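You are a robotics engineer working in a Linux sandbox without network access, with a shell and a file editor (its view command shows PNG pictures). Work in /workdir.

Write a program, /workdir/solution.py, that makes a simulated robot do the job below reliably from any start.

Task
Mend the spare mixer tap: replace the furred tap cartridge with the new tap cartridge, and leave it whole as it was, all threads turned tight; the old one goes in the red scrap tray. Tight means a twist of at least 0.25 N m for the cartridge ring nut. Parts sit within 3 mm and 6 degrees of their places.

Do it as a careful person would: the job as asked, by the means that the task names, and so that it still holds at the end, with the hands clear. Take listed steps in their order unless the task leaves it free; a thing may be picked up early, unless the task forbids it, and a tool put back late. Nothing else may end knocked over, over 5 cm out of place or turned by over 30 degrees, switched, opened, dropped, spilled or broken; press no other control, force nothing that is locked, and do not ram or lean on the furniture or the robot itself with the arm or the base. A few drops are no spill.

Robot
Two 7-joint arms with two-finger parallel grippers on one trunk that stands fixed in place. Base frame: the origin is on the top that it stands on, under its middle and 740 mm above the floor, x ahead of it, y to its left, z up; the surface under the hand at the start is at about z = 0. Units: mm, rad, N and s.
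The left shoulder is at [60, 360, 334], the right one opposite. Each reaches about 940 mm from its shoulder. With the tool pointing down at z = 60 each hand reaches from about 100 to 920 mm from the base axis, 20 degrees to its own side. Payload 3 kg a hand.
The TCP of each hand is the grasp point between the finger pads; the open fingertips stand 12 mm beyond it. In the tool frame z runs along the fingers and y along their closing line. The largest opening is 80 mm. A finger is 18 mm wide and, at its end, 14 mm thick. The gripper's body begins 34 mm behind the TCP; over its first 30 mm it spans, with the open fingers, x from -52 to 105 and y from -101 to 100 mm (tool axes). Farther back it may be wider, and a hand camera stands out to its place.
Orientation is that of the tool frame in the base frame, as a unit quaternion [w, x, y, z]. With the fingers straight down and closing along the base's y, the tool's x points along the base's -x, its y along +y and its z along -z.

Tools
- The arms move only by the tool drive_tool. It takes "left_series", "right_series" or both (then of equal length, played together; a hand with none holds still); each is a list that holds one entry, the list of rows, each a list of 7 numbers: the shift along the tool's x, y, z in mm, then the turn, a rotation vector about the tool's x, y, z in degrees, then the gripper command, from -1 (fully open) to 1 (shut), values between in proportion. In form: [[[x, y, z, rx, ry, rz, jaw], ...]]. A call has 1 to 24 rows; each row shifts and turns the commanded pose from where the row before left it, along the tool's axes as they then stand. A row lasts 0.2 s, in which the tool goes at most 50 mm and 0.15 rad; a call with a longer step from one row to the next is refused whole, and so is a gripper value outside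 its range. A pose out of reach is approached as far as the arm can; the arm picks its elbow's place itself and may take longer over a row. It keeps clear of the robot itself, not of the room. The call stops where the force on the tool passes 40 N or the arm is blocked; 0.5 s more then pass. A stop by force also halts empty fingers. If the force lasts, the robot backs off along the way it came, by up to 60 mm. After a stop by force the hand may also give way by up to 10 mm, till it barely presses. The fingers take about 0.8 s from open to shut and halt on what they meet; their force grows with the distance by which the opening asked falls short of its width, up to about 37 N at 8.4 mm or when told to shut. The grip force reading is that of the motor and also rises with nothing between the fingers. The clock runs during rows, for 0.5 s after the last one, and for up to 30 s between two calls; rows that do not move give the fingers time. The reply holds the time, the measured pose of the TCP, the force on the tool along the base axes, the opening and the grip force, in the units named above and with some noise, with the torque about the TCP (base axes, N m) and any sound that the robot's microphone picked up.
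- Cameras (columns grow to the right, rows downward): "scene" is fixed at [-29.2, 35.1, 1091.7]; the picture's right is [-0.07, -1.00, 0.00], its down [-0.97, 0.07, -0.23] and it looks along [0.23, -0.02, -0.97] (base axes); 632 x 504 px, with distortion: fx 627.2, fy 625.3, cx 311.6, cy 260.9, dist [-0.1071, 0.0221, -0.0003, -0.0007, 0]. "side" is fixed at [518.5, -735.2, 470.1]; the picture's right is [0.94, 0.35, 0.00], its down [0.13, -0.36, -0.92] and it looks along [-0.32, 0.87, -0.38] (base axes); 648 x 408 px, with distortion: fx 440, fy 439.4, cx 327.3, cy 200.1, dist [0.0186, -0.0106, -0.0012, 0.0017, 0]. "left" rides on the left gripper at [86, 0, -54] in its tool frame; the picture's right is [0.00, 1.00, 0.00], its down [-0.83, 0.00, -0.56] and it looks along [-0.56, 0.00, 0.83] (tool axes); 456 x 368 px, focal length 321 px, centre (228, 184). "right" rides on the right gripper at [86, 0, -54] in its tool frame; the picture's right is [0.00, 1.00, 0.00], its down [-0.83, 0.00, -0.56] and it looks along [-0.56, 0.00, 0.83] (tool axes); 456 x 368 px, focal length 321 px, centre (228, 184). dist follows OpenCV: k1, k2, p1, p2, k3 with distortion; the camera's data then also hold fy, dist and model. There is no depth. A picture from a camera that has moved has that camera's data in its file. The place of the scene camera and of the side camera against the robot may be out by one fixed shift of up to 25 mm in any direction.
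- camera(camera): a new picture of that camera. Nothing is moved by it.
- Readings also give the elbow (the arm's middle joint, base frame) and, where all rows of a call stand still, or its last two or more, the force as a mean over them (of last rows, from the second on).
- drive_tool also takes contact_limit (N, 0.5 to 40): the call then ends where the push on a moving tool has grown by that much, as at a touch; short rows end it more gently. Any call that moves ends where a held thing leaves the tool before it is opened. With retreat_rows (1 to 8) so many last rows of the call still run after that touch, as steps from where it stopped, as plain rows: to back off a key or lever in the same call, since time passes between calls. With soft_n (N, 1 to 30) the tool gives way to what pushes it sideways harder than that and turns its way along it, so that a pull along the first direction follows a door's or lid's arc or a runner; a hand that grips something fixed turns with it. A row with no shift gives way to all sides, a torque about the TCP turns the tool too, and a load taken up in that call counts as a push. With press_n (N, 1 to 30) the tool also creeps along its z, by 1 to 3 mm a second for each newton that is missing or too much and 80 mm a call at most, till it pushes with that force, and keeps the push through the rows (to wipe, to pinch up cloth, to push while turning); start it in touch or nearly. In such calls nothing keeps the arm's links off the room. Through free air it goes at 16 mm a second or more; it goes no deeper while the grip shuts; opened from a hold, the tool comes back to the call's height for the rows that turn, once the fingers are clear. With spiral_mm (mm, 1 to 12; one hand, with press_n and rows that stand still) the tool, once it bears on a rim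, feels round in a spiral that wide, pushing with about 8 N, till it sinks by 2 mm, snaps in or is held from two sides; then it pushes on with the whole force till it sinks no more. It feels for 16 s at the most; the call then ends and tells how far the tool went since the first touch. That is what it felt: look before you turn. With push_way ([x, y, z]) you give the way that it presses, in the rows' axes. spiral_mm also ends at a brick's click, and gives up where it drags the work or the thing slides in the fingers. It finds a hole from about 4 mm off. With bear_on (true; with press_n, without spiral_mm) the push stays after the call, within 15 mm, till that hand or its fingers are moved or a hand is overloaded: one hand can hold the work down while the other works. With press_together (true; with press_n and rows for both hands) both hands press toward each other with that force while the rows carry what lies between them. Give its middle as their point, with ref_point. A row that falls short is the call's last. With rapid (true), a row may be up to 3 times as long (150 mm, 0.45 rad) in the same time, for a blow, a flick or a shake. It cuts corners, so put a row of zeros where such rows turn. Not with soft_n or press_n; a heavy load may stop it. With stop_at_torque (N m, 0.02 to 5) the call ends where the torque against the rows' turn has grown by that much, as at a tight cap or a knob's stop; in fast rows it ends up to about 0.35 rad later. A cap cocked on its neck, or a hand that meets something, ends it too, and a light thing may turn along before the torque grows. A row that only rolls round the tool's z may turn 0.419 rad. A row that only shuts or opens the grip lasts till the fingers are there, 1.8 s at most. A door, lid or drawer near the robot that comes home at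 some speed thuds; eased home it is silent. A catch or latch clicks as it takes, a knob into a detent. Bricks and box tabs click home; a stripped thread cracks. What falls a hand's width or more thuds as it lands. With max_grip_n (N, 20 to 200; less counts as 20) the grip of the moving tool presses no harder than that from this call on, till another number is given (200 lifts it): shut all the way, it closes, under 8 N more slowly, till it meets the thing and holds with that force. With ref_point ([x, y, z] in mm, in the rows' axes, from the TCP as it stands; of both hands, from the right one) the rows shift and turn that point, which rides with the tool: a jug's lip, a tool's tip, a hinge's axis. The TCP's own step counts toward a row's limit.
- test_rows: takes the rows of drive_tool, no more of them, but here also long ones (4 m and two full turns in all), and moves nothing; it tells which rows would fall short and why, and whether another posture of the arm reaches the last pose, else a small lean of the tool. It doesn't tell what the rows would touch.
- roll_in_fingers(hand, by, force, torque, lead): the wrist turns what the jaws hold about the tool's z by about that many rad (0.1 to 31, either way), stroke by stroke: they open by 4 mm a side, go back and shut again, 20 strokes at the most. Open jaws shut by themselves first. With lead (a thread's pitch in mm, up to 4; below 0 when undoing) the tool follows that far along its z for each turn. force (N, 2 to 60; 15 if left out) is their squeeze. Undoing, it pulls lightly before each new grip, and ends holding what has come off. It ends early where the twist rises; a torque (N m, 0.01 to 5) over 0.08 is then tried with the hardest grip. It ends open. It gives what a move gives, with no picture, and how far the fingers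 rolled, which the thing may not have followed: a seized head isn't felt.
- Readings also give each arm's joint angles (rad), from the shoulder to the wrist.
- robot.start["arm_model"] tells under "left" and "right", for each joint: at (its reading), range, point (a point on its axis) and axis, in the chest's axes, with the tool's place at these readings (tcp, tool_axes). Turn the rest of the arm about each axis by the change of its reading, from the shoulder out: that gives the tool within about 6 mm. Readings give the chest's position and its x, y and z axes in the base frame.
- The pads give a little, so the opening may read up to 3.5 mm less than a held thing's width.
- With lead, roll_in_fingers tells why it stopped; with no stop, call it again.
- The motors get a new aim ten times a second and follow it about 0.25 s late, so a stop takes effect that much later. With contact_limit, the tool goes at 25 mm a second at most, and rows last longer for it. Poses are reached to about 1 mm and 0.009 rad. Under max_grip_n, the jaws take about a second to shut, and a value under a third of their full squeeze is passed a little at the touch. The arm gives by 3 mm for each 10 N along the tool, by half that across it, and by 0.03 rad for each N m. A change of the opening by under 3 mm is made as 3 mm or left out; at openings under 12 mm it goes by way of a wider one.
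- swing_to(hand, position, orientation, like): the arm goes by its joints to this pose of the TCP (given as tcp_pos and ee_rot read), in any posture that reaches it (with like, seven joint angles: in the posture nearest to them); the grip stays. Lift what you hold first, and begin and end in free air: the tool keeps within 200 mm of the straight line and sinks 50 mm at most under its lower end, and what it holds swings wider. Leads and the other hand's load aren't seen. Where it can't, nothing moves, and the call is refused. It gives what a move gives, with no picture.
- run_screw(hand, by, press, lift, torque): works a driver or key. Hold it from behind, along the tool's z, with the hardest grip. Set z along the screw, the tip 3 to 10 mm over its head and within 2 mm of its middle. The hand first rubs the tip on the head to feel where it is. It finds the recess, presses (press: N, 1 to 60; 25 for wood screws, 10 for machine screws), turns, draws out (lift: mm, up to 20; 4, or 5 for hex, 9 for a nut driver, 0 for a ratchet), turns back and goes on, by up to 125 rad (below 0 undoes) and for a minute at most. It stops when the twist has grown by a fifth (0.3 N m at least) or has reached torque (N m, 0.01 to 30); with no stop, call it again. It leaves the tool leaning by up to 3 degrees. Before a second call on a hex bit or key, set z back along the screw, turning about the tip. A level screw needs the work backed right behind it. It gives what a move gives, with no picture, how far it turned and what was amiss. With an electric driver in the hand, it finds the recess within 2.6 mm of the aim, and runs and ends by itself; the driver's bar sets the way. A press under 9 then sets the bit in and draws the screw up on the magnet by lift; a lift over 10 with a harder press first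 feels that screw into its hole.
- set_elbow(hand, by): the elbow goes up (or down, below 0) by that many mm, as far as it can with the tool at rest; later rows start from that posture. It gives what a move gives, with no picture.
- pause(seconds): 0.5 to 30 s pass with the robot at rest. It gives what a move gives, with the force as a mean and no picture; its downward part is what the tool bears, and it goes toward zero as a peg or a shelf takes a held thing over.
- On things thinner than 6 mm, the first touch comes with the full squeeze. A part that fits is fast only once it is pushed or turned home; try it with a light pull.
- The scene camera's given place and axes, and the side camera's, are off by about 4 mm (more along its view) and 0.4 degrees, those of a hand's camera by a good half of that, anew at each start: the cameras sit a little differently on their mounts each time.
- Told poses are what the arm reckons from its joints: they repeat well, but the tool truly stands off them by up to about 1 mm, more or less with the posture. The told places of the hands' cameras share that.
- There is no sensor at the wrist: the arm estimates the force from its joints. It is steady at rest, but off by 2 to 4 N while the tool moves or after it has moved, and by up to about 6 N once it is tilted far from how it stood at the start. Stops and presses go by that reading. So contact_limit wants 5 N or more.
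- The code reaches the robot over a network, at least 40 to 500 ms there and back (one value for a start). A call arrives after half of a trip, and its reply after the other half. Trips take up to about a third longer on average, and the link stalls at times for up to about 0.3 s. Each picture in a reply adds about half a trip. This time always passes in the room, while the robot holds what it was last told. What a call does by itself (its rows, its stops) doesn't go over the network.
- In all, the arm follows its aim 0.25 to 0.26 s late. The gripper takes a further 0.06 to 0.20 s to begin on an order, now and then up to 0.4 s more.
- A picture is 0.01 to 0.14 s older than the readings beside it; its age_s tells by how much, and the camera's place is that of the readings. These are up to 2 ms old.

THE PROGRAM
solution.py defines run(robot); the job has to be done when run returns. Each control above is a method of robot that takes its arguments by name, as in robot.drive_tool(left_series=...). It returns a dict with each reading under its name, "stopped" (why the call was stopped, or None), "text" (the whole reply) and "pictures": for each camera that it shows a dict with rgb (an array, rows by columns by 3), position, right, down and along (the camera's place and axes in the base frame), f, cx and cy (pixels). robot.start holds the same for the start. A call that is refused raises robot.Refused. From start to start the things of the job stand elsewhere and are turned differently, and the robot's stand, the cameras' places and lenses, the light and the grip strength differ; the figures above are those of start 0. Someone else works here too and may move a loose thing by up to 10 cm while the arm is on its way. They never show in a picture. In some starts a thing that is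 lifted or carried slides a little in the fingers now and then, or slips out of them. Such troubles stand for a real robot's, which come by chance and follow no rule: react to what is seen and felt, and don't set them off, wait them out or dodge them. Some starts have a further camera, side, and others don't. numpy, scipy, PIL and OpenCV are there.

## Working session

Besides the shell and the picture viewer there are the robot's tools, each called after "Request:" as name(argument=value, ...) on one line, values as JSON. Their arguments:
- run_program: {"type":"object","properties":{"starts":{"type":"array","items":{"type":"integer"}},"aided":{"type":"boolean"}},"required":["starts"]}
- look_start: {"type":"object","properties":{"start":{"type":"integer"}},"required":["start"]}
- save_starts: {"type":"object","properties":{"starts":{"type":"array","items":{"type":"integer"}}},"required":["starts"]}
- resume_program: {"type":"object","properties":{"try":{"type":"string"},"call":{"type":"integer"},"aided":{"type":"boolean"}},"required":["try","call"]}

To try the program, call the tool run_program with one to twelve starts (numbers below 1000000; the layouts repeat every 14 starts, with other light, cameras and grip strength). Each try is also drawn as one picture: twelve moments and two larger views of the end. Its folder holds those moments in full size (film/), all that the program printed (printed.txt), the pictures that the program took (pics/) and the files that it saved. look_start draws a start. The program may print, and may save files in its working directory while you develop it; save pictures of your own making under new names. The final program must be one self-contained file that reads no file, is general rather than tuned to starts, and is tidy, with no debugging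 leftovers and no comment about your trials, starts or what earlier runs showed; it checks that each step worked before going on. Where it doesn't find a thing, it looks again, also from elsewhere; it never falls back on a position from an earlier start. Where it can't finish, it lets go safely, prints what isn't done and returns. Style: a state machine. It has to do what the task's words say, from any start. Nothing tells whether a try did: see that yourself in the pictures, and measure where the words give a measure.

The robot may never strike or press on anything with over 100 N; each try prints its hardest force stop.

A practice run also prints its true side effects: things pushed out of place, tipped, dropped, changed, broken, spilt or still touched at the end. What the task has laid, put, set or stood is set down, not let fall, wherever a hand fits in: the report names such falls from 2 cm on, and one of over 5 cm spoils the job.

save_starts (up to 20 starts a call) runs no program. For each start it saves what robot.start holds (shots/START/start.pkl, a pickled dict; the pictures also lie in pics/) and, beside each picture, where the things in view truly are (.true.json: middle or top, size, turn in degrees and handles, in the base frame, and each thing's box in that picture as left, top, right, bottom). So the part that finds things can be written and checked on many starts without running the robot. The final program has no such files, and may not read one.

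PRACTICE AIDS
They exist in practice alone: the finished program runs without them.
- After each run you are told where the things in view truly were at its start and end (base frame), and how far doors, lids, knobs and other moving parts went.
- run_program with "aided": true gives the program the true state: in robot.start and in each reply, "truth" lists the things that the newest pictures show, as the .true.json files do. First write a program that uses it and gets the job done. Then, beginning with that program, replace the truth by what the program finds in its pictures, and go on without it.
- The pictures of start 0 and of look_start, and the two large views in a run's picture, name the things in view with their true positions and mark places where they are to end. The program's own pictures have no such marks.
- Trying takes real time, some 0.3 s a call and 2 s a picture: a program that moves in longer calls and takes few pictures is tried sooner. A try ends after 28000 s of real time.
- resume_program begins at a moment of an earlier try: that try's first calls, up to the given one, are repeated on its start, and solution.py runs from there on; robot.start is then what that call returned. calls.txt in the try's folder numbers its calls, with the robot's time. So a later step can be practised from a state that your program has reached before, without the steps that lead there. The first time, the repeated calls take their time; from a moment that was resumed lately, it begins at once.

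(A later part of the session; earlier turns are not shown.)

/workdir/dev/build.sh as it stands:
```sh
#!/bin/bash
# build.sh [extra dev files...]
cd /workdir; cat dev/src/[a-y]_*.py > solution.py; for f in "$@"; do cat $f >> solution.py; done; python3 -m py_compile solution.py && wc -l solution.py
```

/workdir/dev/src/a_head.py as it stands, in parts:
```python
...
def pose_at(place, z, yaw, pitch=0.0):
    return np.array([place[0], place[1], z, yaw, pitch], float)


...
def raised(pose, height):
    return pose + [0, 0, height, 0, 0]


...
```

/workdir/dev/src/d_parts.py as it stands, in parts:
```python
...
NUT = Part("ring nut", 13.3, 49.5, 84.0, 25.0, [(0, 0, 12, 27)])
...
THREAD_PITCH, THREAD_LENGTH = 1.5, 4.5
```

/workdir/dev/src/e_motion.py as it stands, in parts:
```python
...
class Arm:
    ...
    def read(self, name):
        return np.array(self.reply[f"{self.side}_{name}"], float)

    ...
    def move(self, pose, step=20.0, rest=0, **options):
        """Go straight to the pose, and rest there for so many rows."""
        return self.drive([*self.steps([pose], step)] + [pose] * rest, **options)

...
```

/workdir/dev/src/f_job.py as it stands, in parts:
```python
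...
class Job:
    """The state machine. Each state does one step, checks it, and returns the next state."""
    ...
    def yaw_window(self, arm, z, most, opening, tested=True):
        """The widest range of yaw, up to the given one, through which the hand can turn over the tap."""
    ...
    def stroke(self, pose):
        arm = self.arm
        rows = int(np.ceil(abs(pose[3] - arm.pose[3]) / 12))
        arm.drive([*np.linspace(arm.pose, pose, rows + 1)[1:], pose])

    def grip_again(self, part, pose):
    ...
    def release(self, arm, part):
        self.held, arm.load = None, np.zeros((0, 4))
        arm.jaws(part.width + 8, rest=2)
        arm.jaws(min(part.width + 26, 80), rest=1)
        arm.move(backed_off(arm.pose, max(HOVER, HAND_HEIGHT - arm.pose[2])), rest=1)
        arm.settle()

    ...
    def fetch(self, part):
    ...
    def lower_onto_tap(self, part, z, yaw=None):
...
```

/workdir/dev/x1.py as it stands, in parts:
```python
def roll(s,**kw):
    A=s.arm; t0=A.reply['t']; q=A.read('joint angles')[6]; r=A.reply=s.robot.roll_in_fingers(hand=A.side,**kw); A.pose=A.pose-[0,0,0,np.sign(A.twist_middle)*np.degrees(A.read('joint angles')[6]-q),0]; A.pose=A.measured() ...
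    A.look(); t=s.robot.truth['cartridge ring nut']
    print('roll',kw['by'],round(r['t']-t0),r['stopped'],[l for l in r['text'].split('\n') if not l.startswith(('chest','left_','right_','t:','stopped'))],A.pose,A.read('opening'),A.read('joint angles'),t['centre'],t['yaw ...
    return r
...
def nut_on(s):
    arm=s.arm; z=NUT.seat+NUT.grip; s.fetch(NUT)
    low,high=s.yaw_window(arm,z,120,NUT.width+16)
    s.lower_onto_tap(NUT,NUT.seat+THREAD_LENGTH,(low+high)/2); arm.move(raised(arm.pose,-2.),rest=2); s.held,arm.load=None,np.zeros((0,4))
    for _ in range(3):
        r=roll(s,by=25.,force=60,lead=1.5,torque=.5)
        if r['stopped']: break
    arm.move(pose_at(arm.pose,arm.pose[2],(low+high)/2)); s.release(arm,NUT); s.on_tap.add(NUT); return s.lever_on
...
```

```bash
cd /workdir/dev; cat src/e_motion.py
```

```text
# ------------------------------------------------------------------------------------ motion

LAYERS = np.linspace(0, 275, 16)        # whatever is large and has not been seen past counts as this high
STIFFNESS = 2.3                 # N for each mm that the hand is held back along its fingers
FINGERTIP = 12.3                # beyond the TCP
MAST = [((0, 0, 0), (0, 0, 60), 45), ((-60, 0, 92), (50, 0, 92), 33), ((-10, 0, 100), (-190, 0, 1000), 24)]
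HAND = np.array([(x, y, z, 27) for x in (-24, 8) for y in (-76, -38, 0, 38, 76) for z in (-60, -85)]
                + [(86, 0, -54, 22), (55, 0, -72, 16)]
                + [(0, 0, z, 54) for z in (-130, -175, -220)], float)      # balls: x, y, z, radius
FOREARM = np.array([(0, 0, 56), (0, 78, 54), (75, 80, 45), (145, 50, 48), (215, 0, 58)], float)   # back, inward, radius


def block(place, height, radius, heading=0.0, half=(0.0, 0.0)):
    """An upright box with rounded corners; with no half length and half width, a cylinder."""
    return point(place, 0), level(heading + np.array([0.0, 90.0])), np.array(half, float), radius, height


class Room:
    """What the hands must keep clear of."""

    def __init__(self):
        self.to_wall = np.zeros(GRID.shape[:2])
        self.to_clutter = np.zeros((len(LAYERS), *GRID.shape[:2]))
        self.things = {}        # name: blocks
        self.arms = []

    def columns(self):
        return MAST + [(point(arm.shoulder, 0), point(arm.shoulder, z), radius)
                       for arm in self.arms for z, radius in ((70, 82), (334, 60))]

    def map(self, overhead, close, small):
        """Map the large things and the walls. Space is free where a view shows the table through it."""
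        def shows_table(view, z=0.0):
            return ndimage.binary_erosion(view.from_above(view.table, GRID + z * UP) > 0.5, iterations=1 + int(z / 100))

        def around(place, radius):
            return np.linalg.norm(GRID - point(place, 0), axis=2) < radius

        seen = np.any([shows_table(view) for view in overhead], axis=0)
        hidden = [(overhead[0].on_level(overhead[0].project(point(arm.shoulder, z)), 0), 110 + z / 6)
                  for arm in self.arms for z in range(0, 420, 30)]
        free = np.any([seen, GRID[..., 0] < 0] + [around(*patch) for patch in small + hidden], axis=0)
        solid = cv2.morphologyEx((~free).astype(np.uint8), cv2.MORPH_CLOSE, disc(3))
        large = cv2.dilate(cv2.morphologyEx(solid, cv2.MORPH_OPEN, disc(90 / CELL)), disc(44 / CELL)) & solid
        empty = [np.any([large == 0] + [shows_table(view, z) for view in overhead + close], axis=0) for z in LAYERS]
        self.to_clutter = ndimage.distance_transform_edt(empty, sampling=(LAYERS[1], CELL, CELL))

        for view in close:
            seen |= shows_table(view) & around(view.origin, 1.3 * view.origin[2])
        inside = cv2.morphologyEx(seen.astype(np.uint8), cv2.MORPH_OPEN, disc(6)).astype(bool)
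        for arm in self.arms:
            inside |= around(arm.shoulder, 170) | around(arm.home, 140)
        hull = cv2.convexHull(np.argwhere(inside)[:, ::-1].astype(np.int32))
        self.to_wall = ndimage.distance_transform_edt(cv2.fillConvexPoly(np.zeros_like(solid), hull, 1)) * CELL - 20

    def clearance(self, centres, radii, mover=None, ignore=()):
        """How far each of these balls is from the nearest obstacle, the table apart."""
        z = centres[..., 2]
        cells = np.array([z / LAYERS[1], *np.moveaxis((centres - GRID[0, 0])[..., :2] / CELL, -1, 0)])
        gap = np.hypot(ndimage.map_coordinates(self.to_clutter, cells, order=1, mode="nearest"),
                       np.maximum(z - LAYERS[-1], 0))
        gap = np.minimum(gap, ndimage.map_coordinates(self.to_wall, cells[1:], order=1, mode="nearest"))
        for name, blocks in self.things.items():
            for middle, axes, half, radius, height in () if name in ignore else blocks:
                aside = np.linalg.norm(np.maximum(abs((centres - middle) @ axes.T) - half, 0), axis=-1)
                gap = np.minimum(gap, np.hypot(np.maximum(aside - radius, 0), np.maximum(z - height, 0)))
        limbs = [limb for arm in self.arms if arm is not mover for limb in arm.limbs()]
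        for a, b, radius in self.columns() + limbs:
            gap = np.minimum(gap, distance_to_segment(centres, np.array(a, float), np.array(b, float)) - radius)
        return gap - radii


class Arm:
    """One arm: its reach, its way round obstacles, and the calls that move it."""

    UPPER, FORE, WRIST_BACK, WRIST_ASIDE = 326.6, 392.8, 207.0, 88.0
    SPAN = (196.0, 702.0)       # least and greatest distance from the shoulder to the wrist
    ROOMY = 16.0                # the clearance wanted on the way

    def __init__(self, robot, side, room):
        self.robot, self.side, self.room = robot, side, room
        self.reply = robot.start
        self.shoulder = np.array([60.0, 360.0 if side == "left" else -360.0, 334.0])
        self.twist_middle = 45.0 if side == "right" else -45.0
        self.pose = np.zeros(5)                     # the commanded pose
        self.pose = self.home = self.measured()
        self.way_back = None                        # where its sweep out of the way began
        self.opening = 80.0                         # the commanded opening
        self.load = np.zeros((0, 4))                # balls round the held part, in the tool's axes
        self.mount = np.zeros(6)                    # the error of the hand camera's told place
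        room.arms.append(self)

    # Readings.

    def read(self, name):
        return np.array(self.reply[f"{self.side}_{name}"], float)

    def axes(self):
        return Rotation.from_quat(np.roll(self.read("ee_rot"), -1)).as_matrix()

    def measured(self):
        axes = self.axes()
        yaw = bearing(axes[:, 1]) - 90
        yaw = self.pose[3] + wrap(yaw - self.pose[3])
        return np.r_[self.read("tcp_pos"), yaw, np.degrees(np.arctan2(axes[:, 2] @ level(yaw), -axes[2, 2]))]

    def force(self):
        return self.read("mean force" if f"{self.side}_mean force" in self.reply else "wrist_force")

    def look(self):
        return View(self.robot.camera(camera=self.side)["pictures"][self.side]).correct(self.mount)

    # The arm's shape, reckoned for the posture with the elbow up.

    def polar(self, pose):
        """Bearing and distance from the shoulder, height, twist of the wrist, and pitch."""
        away = pose[..., :3] - self.shoulder
        twist = wrap(pose[..., 3] - bearing(away) - self.twist_middle) + self.twist_middle
        return np.stack([bearing(away), np.hypot(away[..., 0], away[..., 1]), pose[..., 2], twist, pose[..., 4]], -1)

    def unpolar(self, polar):
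        place = self.shoulder + level(polar[..., 0]) * polar[..., 1:2]
        return np.stack([place[..., 0], place[..., 1], polar[..., 2], polar[..., 0] + polar[..., 3], polar[..., 4]], -1)

    def joints(self, poses):
        """The elbow, the wrist, and the margin of reach at these poses."""
        fingers = tool_axes(poses)[..., 2]
        flange = poses[..., :3] - self.WRIST_BACK * fingers
        outward = level(bearing(flange - self.shoulder))
        aside = unit(outward - fingers * (outward * fingers).sum(axis=-1, keepdims=True))
        wrist = flange - self.WRIST_ASIDE * aside
        span = np.linalg.norm(wrist - self.shoulder, axis=-1, keepdims=True)
        toward = (wrist - self.shoulder) / span
        along = (self.UPPER ** 2 - self.FORE ** 2 + span ** 2) / (2 * span)
        upward = unit(UP - toward * toward[..., 2:])
        elbow = self.shoulder + along * toward + np.sqrt(np.maximum(self.UPPER ** 2 - along ** 2, 0)) * upward
        polar = self.polar(poses)
        forearm = unit(wrist - elbow)
        bend = np.degrees(np.arctan2((forearm * aside).sum(axis=-1), (forearm * fingers).sum(axis=-1))) + 12
        margins = [span[..., 0] - self.SPAN[0], self.SPAN[1] - span[..., 0], bend + 20,
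                   150 - abs(polar[..., 3] - self.twist_middle), 156 - abs(polar[..., 0])]
        return elbow, wrist, np.min(margins, axis=0)

    def posture(self, pose):
        """The joint angles of the posture with the elbow up, near enough to choose it by."""
        elbow, wrist, _ = self.joints(pose)
        turn = bearing(wrist - self.shoulder)
        upper, fore, fingers = (np.degrees(np.arctan2(limb @ level(turn), limb[2])) for limb in
                                (elbow - self.shoulder, wrist - elbow, tool_axes(pose)[:, 2]))
        upper, fore, mirror = upper - 14.6, fore % 360 + 12.1, np.sign(self.twist_middle)
        twist = self.polar(pose)[3] + wrap(self.polar(pose)[0] - turn)
        return np.radians([mirror * turn, upper, 0, fore - upper, 0, wrap(fingers - fore), -mirror * twist])

    def limbs(self):
        elbow, wrist, _ = self.joints(self.pose)
        across, axes = level(self.polar(self.pose)[0] + 90), tool_axes(self.pose)
        palm = self.pose[:3] - 60 * axes[:, 2]
        return [(self.shoulder - 70 * across, self.shoulder + 70 * across, 60), (self.shoulder, elbow, 62),
                (elbow, wrist, 70), (wrist, palm, 70), (palm - 70 * axes[:, 1], palm + 70 * axes[:, 1], 60)]

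    def clearance(self, poses, ignore=(), opening=None):
        """The clearance of the hand, its load and the forearm at each pose; below 0 if out of reach."""
        half = (self.opening if opening is None else opening) / 2
        fingers = [(0, sign * (half + out), z, radius) for sign in (-1, 1)
                   for out, z, radius in ((8, 2, 11), (11, -12, 13), (14, -26, 15))]
        balls = np.vstack([HAND, fingers, self.load])
        elbow, wrist, reach = self.joints(poses)
        centres = poses[..., None, :3] + balls[:, :3] @ np.swapaxes(tool_axes(poses), -1, -2)
        inward = level(bearing(wrist - self.shoulder) + 2 * self.twist_middle)
        forearm = wrist[..., None, :] + FOREARM[:, :2] @ np.stack([unit(elbow - wrist), inward], axis=-2)
        gaps = self.room.clearance(np.concatenate([centres, forearm], axis=-2), np.r_[balls[:, 3], FOREARM[:, 2]],
                                   self, ignore)
        over_table = (centres[..., :len(HAND), 2] - HAND[:, 3]).min(axis=-1)
        return np.where(reach < 0, reach - 100, np.minimum(gaps.min(axis=-1), over_table))

    # Planning.

    def routes(self, goal, start=None, ignore=()):
        """Free ways to the goal, the lowest first; each is a list of legs, each an array of poses."""
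        start = self.pose if start is None else start
        a, b = self.polar(start), self.polar(goal)
        ends = self.clearance(np.array([start, goal]), ignore)
        wanted = min(self.ROOMY, ends.min() - 1)
        share = np.linspace(0, 1, 21)[:, None]
        turns = (share, np.clip(2.5 * share, 0, 1), np.clip(2.5 * share - 1.5, 0, 1))
        heights = [None] + [max(a[2], b[2]) + rise for rise in (0, 25, 55, 90, 140, 200, 270, 340)]
        for height, bulge, turn in product(heights, (0, 60, -60, 140, -140), turns):
            across = a + (b - a) * np.hstack([share] * 3 + [turn] * 2)
            across[:, 1] += bulge * np.sin(np.pi * share[:, 0])
            if height is not None:
                across[:, 2] = height
            legs = [np.linspace(a, across[0], 9), across, np.linspace(across[-1], b, 9)]
            legs = [self.unpolar(leg) for leg in legs if np.ptp(leg, axis=0).max() > 0.01]
            if not legs or self.clearance(np.vstack(legs), ignore).min() >= wanted:
                yield legs

    def rows(self, poses):
        poses = np.vstack([self.pose, poses])
        axes = tool_axes(poses)
        shifts = np.einsum("nij,ni->nj", axes[:-1], np.diff(poses[:, :3], axis=0))
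        turns = Rotation.from_matrix(np.swapaxes(axes[:-1], 1, 2) @ axes[1:]).as_rotvec(degrees=True)
        return np.c_[shifts, turns, np.full(len(shifts), 1 - self.opening / 40)].tolist()

    def can_follow(self, poses):
        reply = self.robot.test_rows(**{f"{self.side}_series": [self.rows(np.array(poses))]})
        return not reply.get(f"{self.side} hand would fall short")

    # Moving.

    def drive(self, poses, **options):
        """Play these poses, one a row. Tells whether the call was stopped by a touch or a twist."""
        for first in range(0, len(poses), 24):
            batch = np.array(poses[first:first + 24])
            self.reply = self.robot.drive_tool(**{f"{self.side}_series": [self.rows(batch)]}, **options)
            stopped, short = self.reply["stopped"], "as far as the arm can" in self.reply["text"]
            self.pose = batch[-1]
            if stopped or short:
                self.pose = raised(self.measured(), -self.force()[2] / STIFFNESS)
            if stopped and "left the tool" in stopped:
                raise Dropped(stopped)
            if short or (stopped and not options):
                raise Trouble(f"the {self.side} arm was stopped: {stopped or 'out of reach'}")
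            if stopped:
                return True
        return False

    def steps(self, leg, step):
        """The leg cut into rows."""
        leg = np.vstack([self.pose, leg])
        leg[:, 3] = np.unwrap(leg[:, 3], period=360)
        change = np.diff(leg, axis=0)
        cost = np.maximum(np.linalg.norm(change[:, :3], axis=1) / step, np.hypot(change[:, 3], change[:, 4]) / 8)
        clock = np.r_[0, np.cumsum(cost + 1e-6)]
        ticks = np.linspace(0, clock[-1], int(np.ceil(clock[-1])) + 1)[1:]
        return np.stack([np.interp(ticks, clock, column) for column in leg.T], axis=1)

    def move(self, pose, step=20.0, rest=0, **options):
        """Go straight to the pose, and rest there for so many rows."""
        return self.drive([*self.steps([pose], step)] + [pose] * rest, **options)

    def travel(self, goal, then=(), ignore=()):
        """Go round the obstacles to the goal, if the arm can do that and then go on as told."""
        for _, legs in zip(range(5), self.routes(goal, ignore=ignore)):
            corners = [pose for leg in legs for pose in (leg[2::2] if len(leg) > 9 else leg[-1:])]
            if self.can_follow(corners + list(then) or [goal]):
                for leg in legs:
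                    self.drive(self.steps(leg, 25.0 if len(self.load) else 40.0))
                return True
        return False

    def settle(self):
        """In free air: if the reckoned pose has drifted from the measured one, go to it anew."""
        goal = self.pose
        for _ in range(2):
            error = self.measured() - goal
            if np.linalg.norm(error[:3]) > 1.1 or abs(wrap(error[3:])).max() > 0.9:
                self.pose = self.measured()
                self.move(goal, rest=1)

    def jaws(self, opening, rest=3):
        self.opening = opening
        self.drive([self.pose] * rest)
        return float(self.read("opening"))

    def raise_elbow(self):
        rise = self.joints(self.pose)[0][2] - self.read("elbow")[2]
        if rise > 6:
            self.reply = self.robot.set_elbow(hand=self.side, by=float(rise + 10))

    def swing(self, pose):
        """Go to a pose in free air by the joints, into the posture with the elbow up."""
        turn = np.roll(Rotation.from_matrix(tool_axes(pose)).as_quat(), 1)
        try:
            self.reply = self.robot.swing_to(hand=self.side, position=pose[:3].tolist(), orientation=turn.tolist(),
                                             like=self.posture(pose).tolist())
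        except self.robot.Refused:
            return
        self.pose = pose
        if self.reply["stopped"]:
            raise Stuck(f"the {self.side} arm has met something: {self.reply['stopped']}")

    def aloft(self, turn):
        """The high pose in which the arm points this way; behind the robot it stretches its elbow away."""
        distance = np.interp(np.abs(turn), (70, 110), (420, 490))
        return self.unpolar(np.stack(np.broadcast_arrays(turn, distance, 430.0, 0.0, 0.0), axis=-1))

    def sweep(self, turn):
        """Sweep round the shoulder till the arm points this way: slowly and by feel, as it may be unseen."""
        start = self.polar(self.pose)
        for end in np.linspace(start[0], turn, int(abs(turn - start[0]) // 50) + 2)[1:]:
            touched = self.drive(self.steps(self.aloft(np.linspace(self.polar(self.pose)[0], end, 9))[1:], 40.0),
                                 contact_limit=14)
            if touched:
                self.move(self.aloft(self.polar(self.pose)[0] - 8 * np.sign(turn - start[0])))
            self.swing(self.pose)
            if touched:
                return
```

```bash
cd /workdir/dev; cat src/f_job.py; cat stub.py log.py x1.py lg.py mont.py
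```

```text
# --------------------------------------------------------------------------------------- job

HOVER = 65.0            # a grasp is looked at from this far back
HAND_HEIGHT = 100.0     # the least height of an empty hand on its way
CARRY_HEIGHT = 78.0     # the least height of a part's foot on its way
TIGHT_SPOT = 4.0        # the least clearance at a grasp


class Job:
    """The state machine. Each state does one step, checks it, and returns the next state."""

    def __init__(self, robot):
        self.robot, self.room = robot, Room()
        self.arms = [Arm(robot, side, self.room) for side in ("left", "right")]
        self.arm = None                 # the arm that works on the tap
        self.out = None                 # the arm that is over the table
        self.tap = None                 # its axis and the way its lever points
        self.tray = None
        self.scene_shift = np.zeros(3)
        self.on_tap = {LEVER, NUT, OLD}
        self.lies = {}                  # loose parts, as last seen
        self.held, self.hold = None, None       # the part in the hand, and how it lies in the tool's axes

    def run(self):
        state, tries = self.survey, 0
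        try:
            while state:
                try:
                    print("state", state.__name__)
                    state, tries = state(), 0
                except Trouble as trouble:
                    tries += 1
                    print(f"{state.__name__}: {trouble}")
                    self.let_go()
                    if tries == 2:
                        raise Stuck(f"{state.__name__} keeps failing")
        except Stuck as reason:
            print("Not done:", reason)

    def let_go(self):
        if self.out:
            self.out.jaws(80.0)
            self.held, self.out.load = None, np.zeros((0, 4))
            self.out.move(raised(self.out.pose, 70))

    # States.

    def survey(self):
        self.views = [View(self.robot.start["pictures"]["scene"])]
        self.close_views = [View(self.robot.start["pictures"][arm.side]) for arm in self.arms]
        tap = spot_tap(self.views[0])
        self.tap = Lie.standing(tap)
        self.arm = min(self.arms, key=lambda arm: abs(np.linalg.norm((tap - arm.shoulder)[:2]) - 500))
        self.room.things["tap"] = [block(tap, 150, 125)]
        self.tray = spot_tray(self.views[0])[0]
        self.map_room()
        for arm in sorted(self.arms, key=lambda arm: arm is self.arm):
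            self.put_away(arm)
        self.views.insert(0, self.overhead())
        self.tray, self.tray_angle, _ = spot_tray(self.views[0])
        arm = self.arm
        rest = arm.pose
        for twist in (0, 1.6 * arm.twist_middle):
            if arm.travel(rest + [0, 0, 0, twist, 0]):
                self.close_views.append(arm.look())
        self.note(NEW, Lie.standing(spot_blue(self.views[0])))
        self.map_room()
        return self.measure_tap

    def map_room(self):
        self.room.map(self.views, self.close_views, [(self.tray, TRAY[0] + 10), (self.tap.foot, PLATE[0] + 10)])

    def measure_tap(self):
        arm, rough = self.bring_out(self.arm), self.tap.foot
        if not self.reach(arm, self.yaws_by_room(arm, rough, 235.0), 0):
            raise Stuck("the tap is out of reach")
        self.tap = self.see_lever_on_tap(arm, [arm.look()])
        views = []
        for z, side in ((225, 0), (225, 1), (165, 1), (165, 0.5), (165, 0)):
            low, high = self.yaw_window(arm, z, 140, 80.0)
            if arm.travel(pose_at(self.tap.foot, z, low + side * (high - low)), ignore=["tap"]):
                arm.raise_elbow()
                views.append(arm.look())
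        self.tap = self.see_lever_on_tap(arm, views)
        self.scene_shift = self.tap.foot - rough
        for view in self.views:
            view.origin = view.told_origin + self.scene_shift
        self.views.append(self.overhead())
        self.close_views += views
        self.tray = self.tray + self.scene_shift
        self.note(NEW, Lie.standing(self.lies[NEW].foot + self.scene_shift))
        self.map_room()
        self.note_tap()
        return self.lever_off

    def lever_off(self):
        arm = self.bring_out(self.arm)
        seated = self.seated(LEVER)
        self.grip_on_tap(LEVER, [self.grasp(LEVER, seated, turn) for turn in self.lever_turns(arm)])
        self.pull_off(LEVER)
        self.park(arm)
        return self.nut_off

    def nut_off(self):
        arm = self.bring_out(self.arm)
        z = NUT.seat + NUT.grip
        low, high = self.yaw_window(arm, z, 120, NUT.width + 16)
        self.grip_on_tap(NUT, [pose_at(self.tap.foot, z, low)])
        turned = 0.0
        while True:
            turned += high - low
            z = NUT.seat + NUT.grip + min(THREAD_PITCH * turned / 360, THREAD_LENGTH)
            self.stroke(pose_at(self.tap.foot, z, high))
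            arm.move(raised(arm.pose, 4.0), rest=3)
            if turned > 900: arm.look()
            if arm.measured()[2] > z + 2.8 and arm.force()[2] > -4 and turned > 360:
                break
            if turned > 2200:
                raise Trouble("the ring nut does not come loose")
            self.grip_again(NUT, pose_at(self.tap.foot, z, low))
        self.take_up(NUT, Lie.standing(self.tap.foot, arm.measured()[2] - NUT.grip))
        self.pull_off(NUT)
        self.park(arm)
        return self.old_out

    def old_out(self):
        arm = self.bring_out(self.arm)
        self.grip_on_tap(OLD, self.yaws_by_room(arm, self.tap.foot, OLD.seat + OLD.grip))
        self.pull_off(OLD)
        self.lay_in_tray(arm)
        return self.new_in

    def new_in(self):
        self.fetch(NEW)
        self.lower_onto_tap(NEW, NEW.seat + 2)
        self.press(NEW, 26.0)
        self.release(self.arm, NEW)
        self.on_tap.add(NEW)
        return self.nut_on

    def nut_on(self):
        arm = self.arm
        z = NUT.seat + NUT.grip
        self.fetch(NUT)
        low, high = self.yaw_window(arm, z, 120, NUT.width + 16, tested=False)
        self.lower_onto_tap(NUT, NUT.seat + THREAD_LENGTH, high)
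        arm.move(raised(arm.pose, -3.0), rest=2)
        self.held, arm.load = None, np.zeros((0, 4))
        self.stroke(arm.pose - [0, 0, 0.4, high - low, 0])
        turned = high - low
        while turned < 1500:
            z = NUT.seat + NUT.grip + max(THREAD_LENGTH - THREAD_PITCH * turned / 360, 0)
            self.grip_again(NUT, pose_at(self.tap.foot, z, high))
            if turned < 900:
                self.stroke(pose_at(self.tap.foot, z - 1.5, low))
            else:
                for yaw in np.linspace(high, low, 7)[1:]:
                    self.stroke(pose_at(self.tap.foot, z - 0.5, yaw))
                    arm.look()
            turned += high - low
        self.release(arm, NUT)
        self.on_tap.add(NUT)
        return self.lever_on

    def lever_on(self):
        self.fetch(LEVER)
        self.lower_onto_tap(LEVER, LEVER.seat + 2)
        self.press(LEVER, 30.0)
        self.release(self.arm, LEVER)
        self.on_tap.add(LEVER)
        return self.finish

    def finish(self):
        self.see_lever_on_tap(self.arm, [self.arm.look()])
        self.put_away(self.arm)
        self.overhead()

    # Bookkeeping.

    def overhead(self):
        view = View(self.robot.camera(camera="scene")["pictures"]["scene"])
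        view.origin = view.told_origin + self.scene_shift
        return view

    def seated(self, part):
        return Lie.standing(self.tap.foot, part.seat, self.tap.heading)

    def note(self, part, lie):
        self.lies[part] = lie
        self.room.things[part.name] = [block(centre, centre[2] + 0.7 * radius, radius) for centre, radius in
                                       zip(lie.at(part.balls[:, :3]), part.balls[:, 3])]

    def note_tap(self, top=None):
        tap = self.tap
        self.top = top or (LEVER.seat + LEVER.height if LEVER in self.on_tap else STEM_TOP)
        self.room.things["tap"] = [block(tap.foot, self.top, 26), block(tap.foot, 8, 0, tap.heading, PLATE),
                                   block(tap.foot, 20, 0, tap.heading, PLINTH),
                                   block(tap.at((55, 0, 0)), 75, 15, tap.heading, (50, 0))]
        if LEVER in self.on_tap:
            self.room.things["tap"].append(block(tap.at((40, 0, 0)), self.top, 13, tap.heading, (38, 0)))
        self.room.things["tray"] = [block(self.tray, TRAY_RIM, 12, self.tray_angle, np.array(TRAY) - 10)]

    def take_up(self, part, lie, arm=None):
        """From now on the part, which lies so, rides with the hand."""
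        arm = arm or self.arm
        self.held, self.hold = part, lie.seen_from(arm.read("tcp_pos"), arm.axes())
        arm.load = np.c_[self.hold.at(part.balls[:, :3]), part.balls[:, 3]]
        self.lies.pop(part, None)
        self.room.things.pop(part.name, None)

    def pose_for(self, place, z, yaw, pitch=None):
        """The hand's pose that puts the held part's foot there: upright, unless a pitch is given."""
        if pitch is None:
            pitch = -np.degrees(np.arctan2(self.hold.axes[0, 2], -self.hold.axes[2, 2]))
        pose = pose_at(place, z, yaw, pitch)
        pose[:3] -= tool_axes(pose) @ self.hold.foot
        return pose

    def held_lie(self, arm):
        return self.hold.carried(arm.read("tcp_pos"), arm.axes())

    # Going places.

    def put_away(self, arm):
        """An idle arm goes up and aside; one beside the tap points away from it, to leave the most room."""
        if arm.way_back is not None:
            return
        outward, to_tap = np.sign(arm.shoulder[1]), self.tap.foot - arm.shoulder
        poses = arm.aloft(outward * np.arange(30.0, -70, -10))
        if not any(arm.travel(pose) for pose in poses[arm.clearance(poses) > arm.ROOMY]):
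            if not arm.travel(arm.home):
                raise Stuck(f"the {arm.side} arm cannot withdraw")
        arm.swing(arm.pose)
        arm.way_back = arm.polar(arm.pose)[0]
        if np.linalg.norm(to_tap[:2]) < 420:
            arm.sweep(outward * np.clip(abs(wrap(bearing(to_tap) + 180)) - 10, 80, 150))

    def bring_out(self, arm):
        for other in self.arms:
            if other is not arm:
                self.put_away(other)
        if arm.way_back is not None:
            turn = arm.polar(arm.pose)[0]
            for turn in np.linspace(turn, arm.way_back, int(np.ceil(abs(turn - arm.way_back) / 50)) + 1)[1:]:
                arm.swing(arm.aloft(turn))
        self.out, arm.way_back = arm, None
        return arm

    def yaws_by_room(self, arm, place, z, pitch=0.0, ignore=("tap",)):
        """Poses over a place, those with the most room and the least twist of the wrist first."""
        twists = np.arange(-180, 180, 15.0)
        poses = np.array([pose_at(place, z, bearing(place - arm.shoulder) + twist, pitch) for twist in twists])
        room = np.minimum(arm.clearance(poses, ignore), arm.clearance(raised(poses, HOVER), ignore))
        order = np.argsort(abs(twists) / 20 - np.minimum(room, 40))
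        return poses[order][room[order] > TIGHT_SPOT]

    def yaw_window(self, arm, z, most, opening, tested=True):
        """The widest range of yaw, up to the given one, through which the hand can turn over the tap."""
        yaws = bearing(self.tap.foot - arm.shoulder) + arm.twist_middle + np.arange(-140, 141, 5.0)
        poses = np.array([pose_at(self.tap.foot, z, yaw) for yaw in yaws])
        room = np.minimum(arm.clearance(poses, ["tap"], opening), 45)
        for steps in range(most // 5, 5, -1):
            least = np.lib.stride_tricks.sliding_window_view(room, steps + 1).min(axis=1)
            first = np.argmax(least - abs(np.arange(len(least)) - len(least) / 2) / 10)
            if least[first] > 8:
                return yaws[first], yaws[first + steps]
        raise Stuck("there is no room to turn the hand over the tap")

    def lever_turns(self, arm):
        """The hand's yaws against the handle with which it can hold the lever on the tap."""
        turns = np.array([0, 12, -12, 24, -24, 180, 168, 192, 156, 204])
        room = arm.clearance(np.array([self.grasp(LEVER, self.seated(LEVER), turn) for turn in turns]), ["tap"])
        order = np.argsort(np.arange(len(turns)) / 2 - np.minimum(room, 25))
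        return turns[order][room[order] > TIGHT_SPOT]

    def reach(self, arm, poses, back=HOVER, ignore=()):
        """Go and wait behind the first of these poses that the arm can go on to; return its index."""
        for index, pose in enumerate(poses[:12]):
            hover = backed_off(pose, back)
            if arm.travel(hover, [pose], ignore):
                arm.raise_elbow()
                arm.settle()
                return [index]
        return []

    # Handling.

    def grasp(self, part, lie, turn, pitch=0.0):
        centre = lie.at((0, 0, part.grip))
        return pose_at(centre, centre[2], lie.heading + turn, pitch)

    def close_on(self, arm, part):
        width = arm.jaws(0.0, rest=5)
        if abs(width - part.width) > 4:
            raise Trouble(f"the fingers closed to {width:.0f} mm, not on the {part.name}")

    def check_grip(self, arm):
        if abs(arm.read("opening") - self.held.width) > 6:
            raise Dropped(f"the {self.held.name} is no longer held")

    def grip_on_tap(self, part, poses):
        arm = self.arm
        arm.jaws(min(part.width + 26, 80))
        back = max(self.top + 25 - poses[0][2], 45)
        for index in self.reach(arm, poses, back):
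            arm.look()
            if arm.move(poses[index], step=8, rest=2, contact_limit=12):
                raise Trouble(f"something is in the way of the {part.name}")
            arm.settle()
            arm.look()
            self.close_on(arm, part)
            arm.look()
            if part is not NUT:
                self.take_up(part, self.seated(part))
            return
        raise Stuck(f"the hand cannot get at the {part.name}")

    def stroke(self, pose):
        arm = self.arm
        rows = int(np.ceil(abs(pose[3] - arm.pose[3]) / 12))
        arm.drive([*np.linspace(arm.pose, pose, rows + 1)[1:], pose])

    def grip_again(self, part, pose):
        arm = self.arm
        arm.pose, here = arm.pose, arm.pose
        arm.move(pose_at(pose, pose[2], here[3]))
        arm.jaws(part.width + 16, rest=1)
        arm.drive(np.linspace(arm.pose, pose, int(np.ceil(abs(pose[3] - arm.pose[3]) / 22)) + 1)[1:])
        arm.settle()
        self.close_on(arm, part)

    def pull_off(self, part):
        arm = self.arm
        arm.move(raised(arm.pose, STEM_TOP + 12 - self.held_lie(arm).foot[2] - 20 * (part is OLD)), step=4, rest=1)
        self.check_grip(arm)
        self.on_tap.discard(part)
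        self.note_tap()
        self.see_held(arm)

    def free_spots(self, arm):
        """Poses that stand the held part on a free piece of table, near the tap ones first."""
        places = GRID[::3, ::3].reshape(-1, 3)
        places = places[(places[:, 0] > 80) & (np.linalg.norm(places - self.tap.foot, axis=1) < 520)]
        room = self.room.clearance(places + 15 * UP, 0.0, arm)
        reach = np.linalg.norm((places - self.arm.shoulder)[:, :2], axis=1)
        good = (room > 26) & (reach > 320) & (reach < 780)
        between = np.linspace(places, self.tap.foot, 12) + 40 * UP
        places = places[good & (self.room.clearance(between, 0.0, arm, self.room.things).min(axis=0) > 0)]
        twist = arm.polar(arm.pose)[3]
        turns = np.arange(-180, 180, 20)
        poses = np.array([[self.pose_for(place, 0, bearing(place - arm.shoulder) + twist + more)
                           for more in turns] for place in places])
        room = arm.clearance(poses, opening=min(self.held.width + 26, 80))
        cost = (np.linalg.norm(places - self.tap.foot, axis=1)[:, None] + 0.4 * abs(turns)
                - 3 * np.minimum(room, 45) - 20 * np.minimum(room, 20))
        best = cost.argmin(axis=1)
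        order = np.argsort(cost.min(axis=1))
        return [poses[n, best[n]] for n in order if room[n, best[n]] >= TIGHT_SPOT]

    def park(self, arm):
        for pose in self.free_spots(arm)[:12]:
            if arm.travel(raised(pose, CARRY_HEIGHT), [pose]):
                arm.look()
                return self.set_down(arm, pose)
        raise Stuck(f"there is no room for the {self.held.name}")

    def set_down(self, arm, pose):
        part = self.held
        self.check_grip(arm)
        arm.move(raised(pose, 8), rest=1)
        self.see_held(arm)
        arm.move(raised(pose, -1.5), step=3, rest=2, contact_limit=10)
        self.note(part, self.held_lie(arm))
        self.release(arm, part)
        arm.look()

    def release(self, arm, part):
        self.held, arm.load = None, np.zeros((0, 4))
        arm.jaws(part.width + 8, rest=2)
        arm.jaws(min(part.width + 26, 80), rest=1)
        arm.move(backed_off(arm.pose, max(HOVER, HAND_HEIGHT - arm.pose[2])), rest=1)
        arm.settle()

    def lay_in_tray(self, arm):
        outward = bearing(self.tray - arm.shoulder)
        place = self.tray + 15 * level(outward)
        options = [self.pose_for(place, TRAY_FLOOR + 17.5 * np.sin(np.radians(abs(pitch))), outward + twist, pitch)
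                   for pitch in (0, -10, -18, -25, -30) for twist in (0, 30, -30, 60, -60, 90, -90)]
        for pose in options:
            if arm.clearance(np.linspace(pose, raised(pose, 90), 4), ["tray"]).min() > TIGHT_SPOT \
                    and arm.travel(raised(pose, 90), [pose]):
                arm.look()
                return self.set_down(arm, pose)
        raise Stuck("the tray is out of reach")

    def fetch(self, part):
        arm = self.arm
        for _ in range(3):
            lie = self.find(part)
            if part is LEVER:
                turns = self.lever_turns(arm)
            else:
                turns = self.yaws_by_room(arm, lie.foot, part.grip, ignore=[part.name])[:, 3] - lie.heading
            if self.pick(arm, part, [(turn, 0.0) for turn in turns]):
                return
            self.shift(part)
        raise Stuck(f"the {part.name} cannot be picked up")

    def shift(self, part):
        lie = self.lies[part]
        for arm in self.arms:
            outward = bearing(lie.foot - arm.shoulder) - lie.heading
            options = [(outward + twist, pitch) for pitch in (0, -15, -25, -32) for twist in (0, 20, -20, 40, -40)]
            if self.pick(arm, part, options):
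                return self.park(arm)
        raise Stuck(f"the {part.name} is out of reach")

    def pick(self, arm, part, options):
        lie = self.lies[part]
        opening = min(part.width + 36, 80)
        poses = np.array([self.grasp(part, lie, *option) for option in options]).reshape(-1, 5)
        back = max(HOVER, HAND_HEIGHT - part.grip)
        usable = [n for n, pose in enumerate(poses) if
                  arm.clearance(np.linspace(pose, backed_off(pose, back), 4), [part.name], opening).min() > TIGHT_SPOT]
        if not usable:
            return False
        self.bring_out(arm).jaws(opening)
        for index in self.reach(arm, poses[usable], back):
            option = options[usable[index]]
            for distance in (30, 0):
                self.see_loose(arm, part)
                arm.move(backed_off(self.grasp(part, self.lies[part], *option), distance), step=10, rest=2)
                arm.settle()
            arm.look()
            self.close_on(arm, part)
            self.take_up(part, self.lies[part], arm)
            self.see_held(arm)
            arm.move(raised(arm.pose, CARRY_HEIGHT))
            self.check_grip(arm)
            return True
        return False

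    def lower_onto_tap(self, part, z, yaw=None):
        arm = self.arm
        mouth = 100.0 if part is NEW else STEM_TOP
        if part is LEVER:
            yaws = [self.tap.heading + arm.measured()[3] - self.held_lie(arm).heading]
        elif yaw is None:
            yaws = self.yaws_by_room(arm, self.tap.foot, z + part.grip)[:, 3]
        else:
            yaws = [yaw]
        self.note_tap(mouth)
        poses = [self.pose_for(self.tap.foot, z, yaw) for yaw in yaws]
        for index in self.reach(arm, poses, mouth + 22 - z):
            self.check_grip(arm)
            self.see_held(arm)
            aim = self.tap.foot + self.aim_off(part)
            arm.move(self.pose_for(aim, mouth + 6, yaws[index]), rest=2)
            arm.settle()
            arm.look()
            arm.move(self.pose_for(aim, z, yaws[index]), step=3, rest=2, contact_limit=9)
            arm.look()
            self.note_tap()
            return
        raise Stuck(f"the {part.name} cannot be brought to the tap")

    def press(self, part, force):
        arm = self.arm
        here = arm.pose
        for push in (8, 14, 20, force):
            arm.move(raised(here, part.seat - self.held_lie(arm).foot[2] * 0 - (here[2] - part.grip) - push / STIFFNESS), step=2, rest=3)
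        arm.look()
        arm.move(pose_at(here, arm.measured()[2], here[3], here[4]), step=4, rest=2)
        arm.look()


def run(robot):
    Job(robot).run()

NAMES={LEVER:'mixer lever',NUT:'cartridge ring nut',OLD:'furred tap cartridge',NEW:'new tap cartridge'}
def true_lie(spy,part):
    t=spy.truth[NAMES[part]]; c=np.array(t['centre'],float)
    if t['tilt']>8: raise Stuck(f'tilted {t}')
    if part is LEVER:
        h=t['yaw']-90; return Lie.standing(c-34*level(h),round(c[2]-16),h)
    return Lie.standing(c,max(0,c[2]-part.height/2-.5))
def _tap(s,arm,views):
    return Lie.standing(s.robot.truth['cartridge ring nut']['centre'],0,s.robot.truth['mixer lever']['yaw']-90)
def _held(s,arm): arm.look()
def _loose(s,arm,part):
    arm.look(); s.note(part,true_lie(s.robot,part))
def _find(s,part):
    lie=s.lies.get(part) or true_lie(s.robot,part)
    for arm in (s.arm,*s.arms):
        P=[p for pitch in (0,-15,-30) for p in s.yaws_by_room(arm,lie.foot,190.,pitch,())[:2]]
        if P and s.reach(s.bring_out(arm),P,0): break
    arm.look(); s.note(part,true_lie(s.robot,part)); return s.lies[part]
OFF={}; VERBOSE=False
Job.see_lever_on_tap=_tap; Job.see_held=_held; Job.see_loose=_loose; Job.find=_find
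Job.aim_off=lambda s,part: np.array(OFF.get(part,(0,0,0)),float)
def run(robot):
    Job(Spy(robot,VERBOSE)).run()


# ---- dev only
import pickle, time as _time
np.set_printoptions(precision=1, suppress=True, linewidth=220)
class Spy:
    """Wraps the robot: prints each call, saves pictures with truth."""
    def __init__(s, robot, verbose=True):
        s.r=robot; s.start=robot.start; s.last=robot.start; s.Refused=robot.Refused; s.n=0; s.tag=''; s.log=[]; s.verbose=verbose
        s.truth={t['name']:t for t in robot.start.get('truth') or []}
    def __getattr__(s,name):
        def call(**kw):
            try: r=getattr(s.r,name)(**kw)
            except s.Refused as e:
                print('   REFUSED',name,e); raise
            s.n+=1
            if name=='camera':
                c=kw['camera']; p=dict(r['pictures'][c]); p['rgb']=cv2.imencode('.png',p['rgb'][...,::-1])[1]
                for t in r.get('truth') or []: s.truth[t['name']]=t
                import sys; f=sys._getframe(1); st=[]
                while f and len(st)<4: st.append(f.f_code.co_name); f=f.f_back
                rec=dict(n=s.n,cam=c,tag=s.tag,stack=st,pic=p,truth=r.get('truth'),rd={k:v for k,v in s.last.items() if k not in('pictures','truth','arm_model')})
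                with open('log.pkl','ab') as o: pickle.dump(rec,o)
                if s.verbose: print(f'  {s.n} pic {c} {st[1:3]}',' | '.join(f"{t['name'][:6]} {[int(v) for v in t['centre']]} {t['yaw']:.0f} {t['tilt']}" for t in r.get('truth') or [] if any(k in t['name'] for k in('cartridge','lever'))))
            elif name=='test_rows':
                bad=[v for k,v in r.items() if 'fall short' in k and v]
                if bad and s.verbose: print(f'  {s.n} test short',str(bad)[:150])
            else:
                s.last=r; h=kw.get('hand') or ('left' if 'left_series' in kw else 'right')
                ex=[l for l in r['text'].split('\n') if not l.startswith(('chest','left_','right_','t:','right joints','left joints','stopped'))]
                R=Rotation.from_quat(np.roll(r[h+'_ee_rot'],-1)).as_matrix(); yaw=bearing(R[:,1])-90; pit=np.degrees(np.arctan2(R[:,2]@level(yaw),-R[2,2]))
                if s.verbose: print(f"  {s.n} {name[:5]} {h[0]} t{r['t']:.0f} {np.array(r[h+'_tcp_pos'])} {wrap(yaw):.1f} {pit:.1f} F{np.array(r.get(h+'_mean force',r[h+'_wrist_force']))} Mz{r[h+'_ft_torque'][2]} o{r[h+'_opening']} g{r[h+'_gripper_force']:.0f} q3 {r[h+'_joint angles'][2]:.1f}",(r['stopped'] or '')[:60],str(ex)[:120] if ex else '')
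            return r
        return call

def roll(s,**kw):
    A=s.arm; t0=A.reply['t']; q=A.read('joint angles')[6]; r=A.reply=s.robot.roll_in_fingers(hand=A.side,**kw); A.pose=A.pose-[0,0,0,np.sign(A.twist_middle)*np.degrees(A.read('joint angles')[6]-q),0]; A.pose=A.measured(); A.opening=0. if A.read('opening')<55 else float(A.read('opening'))
    A.look(); t=s.robot.truth['cartridge ring nut']
    print('roll',kw['by'],round(r['t']-t0),r['stopped'],[l for l in r['text'].split('\n') if not l.startswith(('chest','left_','right_','t:','stopped'))],A.pose,A.read('opening'),A.read('joint angles'),t['centre'],t['yaw'])
    return r
def nut_off(s):
    arm=s.arm; z=NUT.seat+NUT.grip
    low,high=s.yaw_window(arm,z,120,NUT.width+16); print(low,high)
    s.grip_on_tap(NUT,[pose_at(s.tap.foot,z,(low+high)/2)])
    for _ in range(3):
        r=roll(s,by=-25.,force=60,lead=-1.5)
        if arm.opening==0: break
    arm.move(pose_at(arm.pose,arm.pose[2],(low+high)/2))
    s.take_up(NUT,Lie.standing(s.tap.foot,arm.measured()[2]-NUT.grip)); s.pull_off(NUT); s.park(arm); return s.old_out
def nut_on(s):
    arm=s.arm; z=NUT.seat+NUT.grip; s.fetch(NUT)
    low,high=s.yaw_window(arm,z,120,NUT.width+16)
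    s.lower_onto_tap(NUT,NUT.seat+THREAD_LENGTH,(low+high)/2); arm.move(raised(arm.pose,-2.),rest=2); s.held,arm.load=None,np.zeros((0,4))
    for _ in range(3):
        r=roll(s,by=25.,force=60,lead=1.5,torque=.5)
        if r['stopped']: break
    arm.move(pose_at(arm.pose,arm.pose[2],(low+high)/2)); s.release(arm,NUT); s.on_tap.add(NUT); return s.lever_on
Job.nut_off=nut_off; Job.nut_on=nut_on
_low=Job.lower_onto_tap
def lower(s,part,z,yaw=None):
    arm=s.arm; _low(s,part,z,yaw); base=arm.measured()[3]
    mouth = 100.0 if part is NEW else STEM_TOP
    if arm.side=='left': return
    out=[]
    for dx,dy in ((1.5,0),(-1.5,0),(0,2),(2.5,0),(-2.5,0),(0,-3),(3.5,0),(-3.5,0),(5,0),(0,0)):
        aim=s.tap.foot+dx*level(base)+dy*level(base+90)
        arm.move(raised(arm.pose,mouth+6-s.held_lie(arm).foot[2]),step=8)
        arm.move(s.pose_for(aim,mouth+6,base),rest=2); arm.settle()
        e=s.held_lie(arm).foot-s.tap.foot
        arm.move(s.pose_for(aim,z,base),step=3,rest=2,contact_limit=9)
        arm.drive([arm.pose]*2)
        out.append(f'({e@level(base):.1f},{e@level(base+90):.1f})z{s.held_lie(arm).foot[2]:.1f}F{arm.force()[2]:.0f}')
    print(part.name,' '.join(out))
Job.lower_onto_tap=lower
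import pickle,glob,cv2,numpy as np,sys
sys.path.insert(0,'/workdir/dev')
from mont import mont,save
def recs(run):
    d=glob.glob(f'/workdir/runs/{run}*')[0] if not run.startswith('/') else run
    out=[]
    try: f=open(d+'/log.pkl','rb')
    except FileNotFoundError: return out
    while True:
        try: r=pickle.load(f)
        except EOFError: break
        r['pic']['rgb']=cv2.imdecode(r['pic']['rgb'],1)[...,::-1].copy(); r['run']=d.split('/')[-1]; out.append(r)
    return out
def show(rs,cols,sc,out='/workdir/dev/m1.png'):
    ims=[]
    for r in rs:
        i=r.get('im',r['pic']['rgb']); i=cv2.rotate(i,cv2.ROTATE_180) if r['cam'] in('left','right') else i.copy()
        cv2.putText(i,f"{r['run'][:3]}:{r['n']} {r['stack'][1]} {r.get('note','')}",(5,i.shape[0]-8),0,.55*i.shape[1]/456,(255,255,0),1); ims.append(i)
    save(out,mont(ims,cols,(int(456*sc),int(368*sc))))
if __name__=='__main__':
    rs=recs(sys.argv[1]); ns=[int(a) for a in sys.argv[4:]]
    show([r for r in rs if not ns or r['n'] in ns],int(sys.argv[2]),float(sys.argv[3]))
import sys,pickle,numpy as np,cv2
def load(s): return pickle.load(open(f'/workdir/shots/{s}/start.pkl','rb'))
def mont(ims,cols,size=None):
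    if size is None: size=(max(i.shape[1] for i in ims),max(i.shape[0] for i in ims))
    out=[]
    for i in ims:
        c=np.zeros((size[1],size[0],3),np.uint8)
        s=min(size[0]/i.shape[1],size[1]/i.shape[0])
        j=cv2.resize(i,None,fx=s,fy=s,interpolation=cv2.INTER_AREA if s<1 else cv2.INTER_CUBIC)
        c[:j.shape[0],:j.shape[1]]=j[:size[1],:size[0]]; out.append(c)
    while len(out)%cols: out.append(np.zeros_like(out[0]))
    return np.vstack([np.hstack(out[i:i+cols]) for i in range(0,len(out),cols)])
def save(n,im): cv2.imwrite(n,im[...,::-1])
```

```bash
cd /workdir/dev; python3 - <<'E'
s=open('x1.py').read()
i=s.index('def nut_off'); j=s.index('_low=')
new='''def nut_on(s):
    arm=s.arm; z=NUT.seat+NUT.grip; s.fetch(NUT)
    low,high=s.yaw_window(arm,z,120,NUT.width+16)
    s.lower_onto_tap(NUT,NUT.seat+THREAD_LENGTH,high); arm.move(raised(arm.pose,-3.),rest=2); s.held,arm.load=None,np.zeros((0,4))
    s.stroke(arm.pose-[0,0,.4,high-low,0]); turned=high-low
    while True:
        z=NUT.seat+NUT.grip+max(THREAD_LENGTH-THREAD_PITCH*turned/360,0)
        s.grip_again(NUT,pose_at(s.tap.foot,z,high))
        if turned+high-low>1040: break
        s.stroke(pose_at(s.tap.foot,z-1.5,low)); turned+=high-low
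    for _ in range(3):
        r=roll(s,by=6.,force=60,lead=1.5,torque=.5)
        if r['stopped']: break
    s.release(arm,NUT); s.on_tap.add(NUT); return s.lever_on
Job.nut_on=nut_on
'''
open('x2.py','w').write(s[:i]+new+s[j:])
E
cd /workdir; dev/build.sh dev/log.py dev/stub.py dev/x2.py
```

```text
1142 solution.py
```

Request:
run_program(starts=[33,35], aided=true)

```text
start 33: the program ran to its end; ended at 408 s after 264 calls; force stops 1, the hardest at 44 N; side effects: none; picture: runs/031_start33/film.png
truly, at the start (base frame, mm): new tap cartridge middle [128.0, 31.0, 34.0], turned 96.0 degrees; cartridge ring nut middle [260.0, 240.0, 96.0], turned 180.0 degrees; mixer lever middle [260.0, 274.0, 129.0], turned 180.0 degrees; scrap dish top [255.0, -260.0, 4.0], turned -90.0 degrees; hobby tool box lid middle [684.0, 590.0, 167.0], turned to -0.0 degrees (shut 0.0, open 105.0); leaflet middle [632.0, 127.0, 133.0], turned -105.0 degrees; hobby tool box middle [685.0, 590.0, 62.0], turned -90.0 degrees; third socket switch middle [808.0, -305.0, 287.0], turned to -7.0 degrees (shut -7.0, open 7.0)
truly, at the end (base frame, mm): new tap cartridge middle [260.0, 224.0, 117.0], turned 72.0 degrees; cartridge ring nut middle [298.0, 87.0, 13.0], turned -129.0 degrees; mixer lever middle [431.0, 239.0, 16.0], turned 128.0 degrees; leaflet middle [632.0, 127.0, 133.0], turned -105.0 degrees
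truly, parts that move: hobby tool box lid turns from 0 (shut) to 105 (open) degrees: -0 at the start, -0 to -0 on the way, -0 at the end; third socket switch turns from -7 (shut) to 7 (open) degrees: -7 at the start, -7 to -7 on the way, -7 at the end; fourth socket switch turns from -7 (shut) to 7 (open) degrees: 7 at the start, 7 to 7 on the way, 7 at the end
state survey
state measure_tap
state lever_off
state nut_off
state old_out
state new_in
new cartridge (1.9,-0.3)z92.4F-2 (-2.0,0.8)z62.5F-1 (-0.4,2.2)z62.2F-1 (2.3,0.6)z93.4F-1 (-2.7,-0.0)z64.3F0 (-0.3,-2.6)z91.9F-2 (3.7,0.2)z94.6F-2 (-4.7,0.1)z63.2F1 (5.9,0.6)z94.9F2 (-0.1,0.3)z93.7F-1
new_in: the right arm was stopped: stopped in row 13 (right hand): the force on the tool passed its limit at 44 N (the readings are from after the stop); the commanded pose is now the measured one
state new_in
Not done: tilted {'name': 'new tap cartridge', 'centre': [260.0, 224.0, 117.0], 'size': [35.0, 35.0, 68.0], 'yaw': 72.0, 'tilt': 44, 'foot_top_z': [78.0, 155.0]}

start 35: the program ran to its end; ended at 345 s after 193 calls; force stops 0; side effects: none; picture: runs/031_start35/film.png
truly, at the start (base frame, mm): new tap cartridge middle [103.0, 79.0, 34.0], turned 28.0 degrees; cartridge ring nut middle [260.0, 140.0, 96.0], turned -180.0 degrees; mixer lever middle [260.0, 174.0, 129.0], turned -180.0 degrees; scrap dish top [255.0, -360.0, 4.0], turned -90.0 degrees; leaflet middle [553.0, -47.0, 133.0], turned -87.0 degrees; third socket switch middle [809.0, -405.0, 287.0], turned to -7.0 degrees (shut -7.0, open 7.0); fourth socket switch middle [809.0, -435.0, 287.0], turned to 7.0 degrees (shut -7.0, open 7.0); hobby tool box lid middle [684.0, 490.0, 167.0], turned to -0.0 degrees (shut 0.0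, open 105.0)
truly, at the end (base frame, mm): new tap cartridge middle [122.0, -14.0, 34.0], turned 29.0 degrees; cartridge ring nut middle [365.0, 283.0, 13.0], turned -44.0 degrees; mixer lever middle [329.0, -19.0, 16.0], turned 144.0 degrees; red scrap tray middle [255.0, -360.0, 13.0], turned -90.0 degrees; leaflet middle [553.0, -47.0, 133.0], turned -87.0 degrees
truly, parts that move: third socket switch turns from -7 (shut) to 7 (open) degrees: -7 at the start, -7 to -7 on the way, -7 at the end; fourth socket switch turns from -7 (shut) to 7 (open) degrees: 7 at the start, 7 to 7 on the way, 7 at the end; hobby tool box lid turns from 0 (shut) to 105 (open) degrees: -0 at the start, -0 to -0 on the way, -0 at the end
state survey
state measure_tap
state lever_off
state nut_off
state old_out
state new_in
new_in: the fingers closed to 33 mm, not on the new cartridge
state new_in
new_in: the right arm was stopped: out of reach
Not done: new_in keeps failing
```

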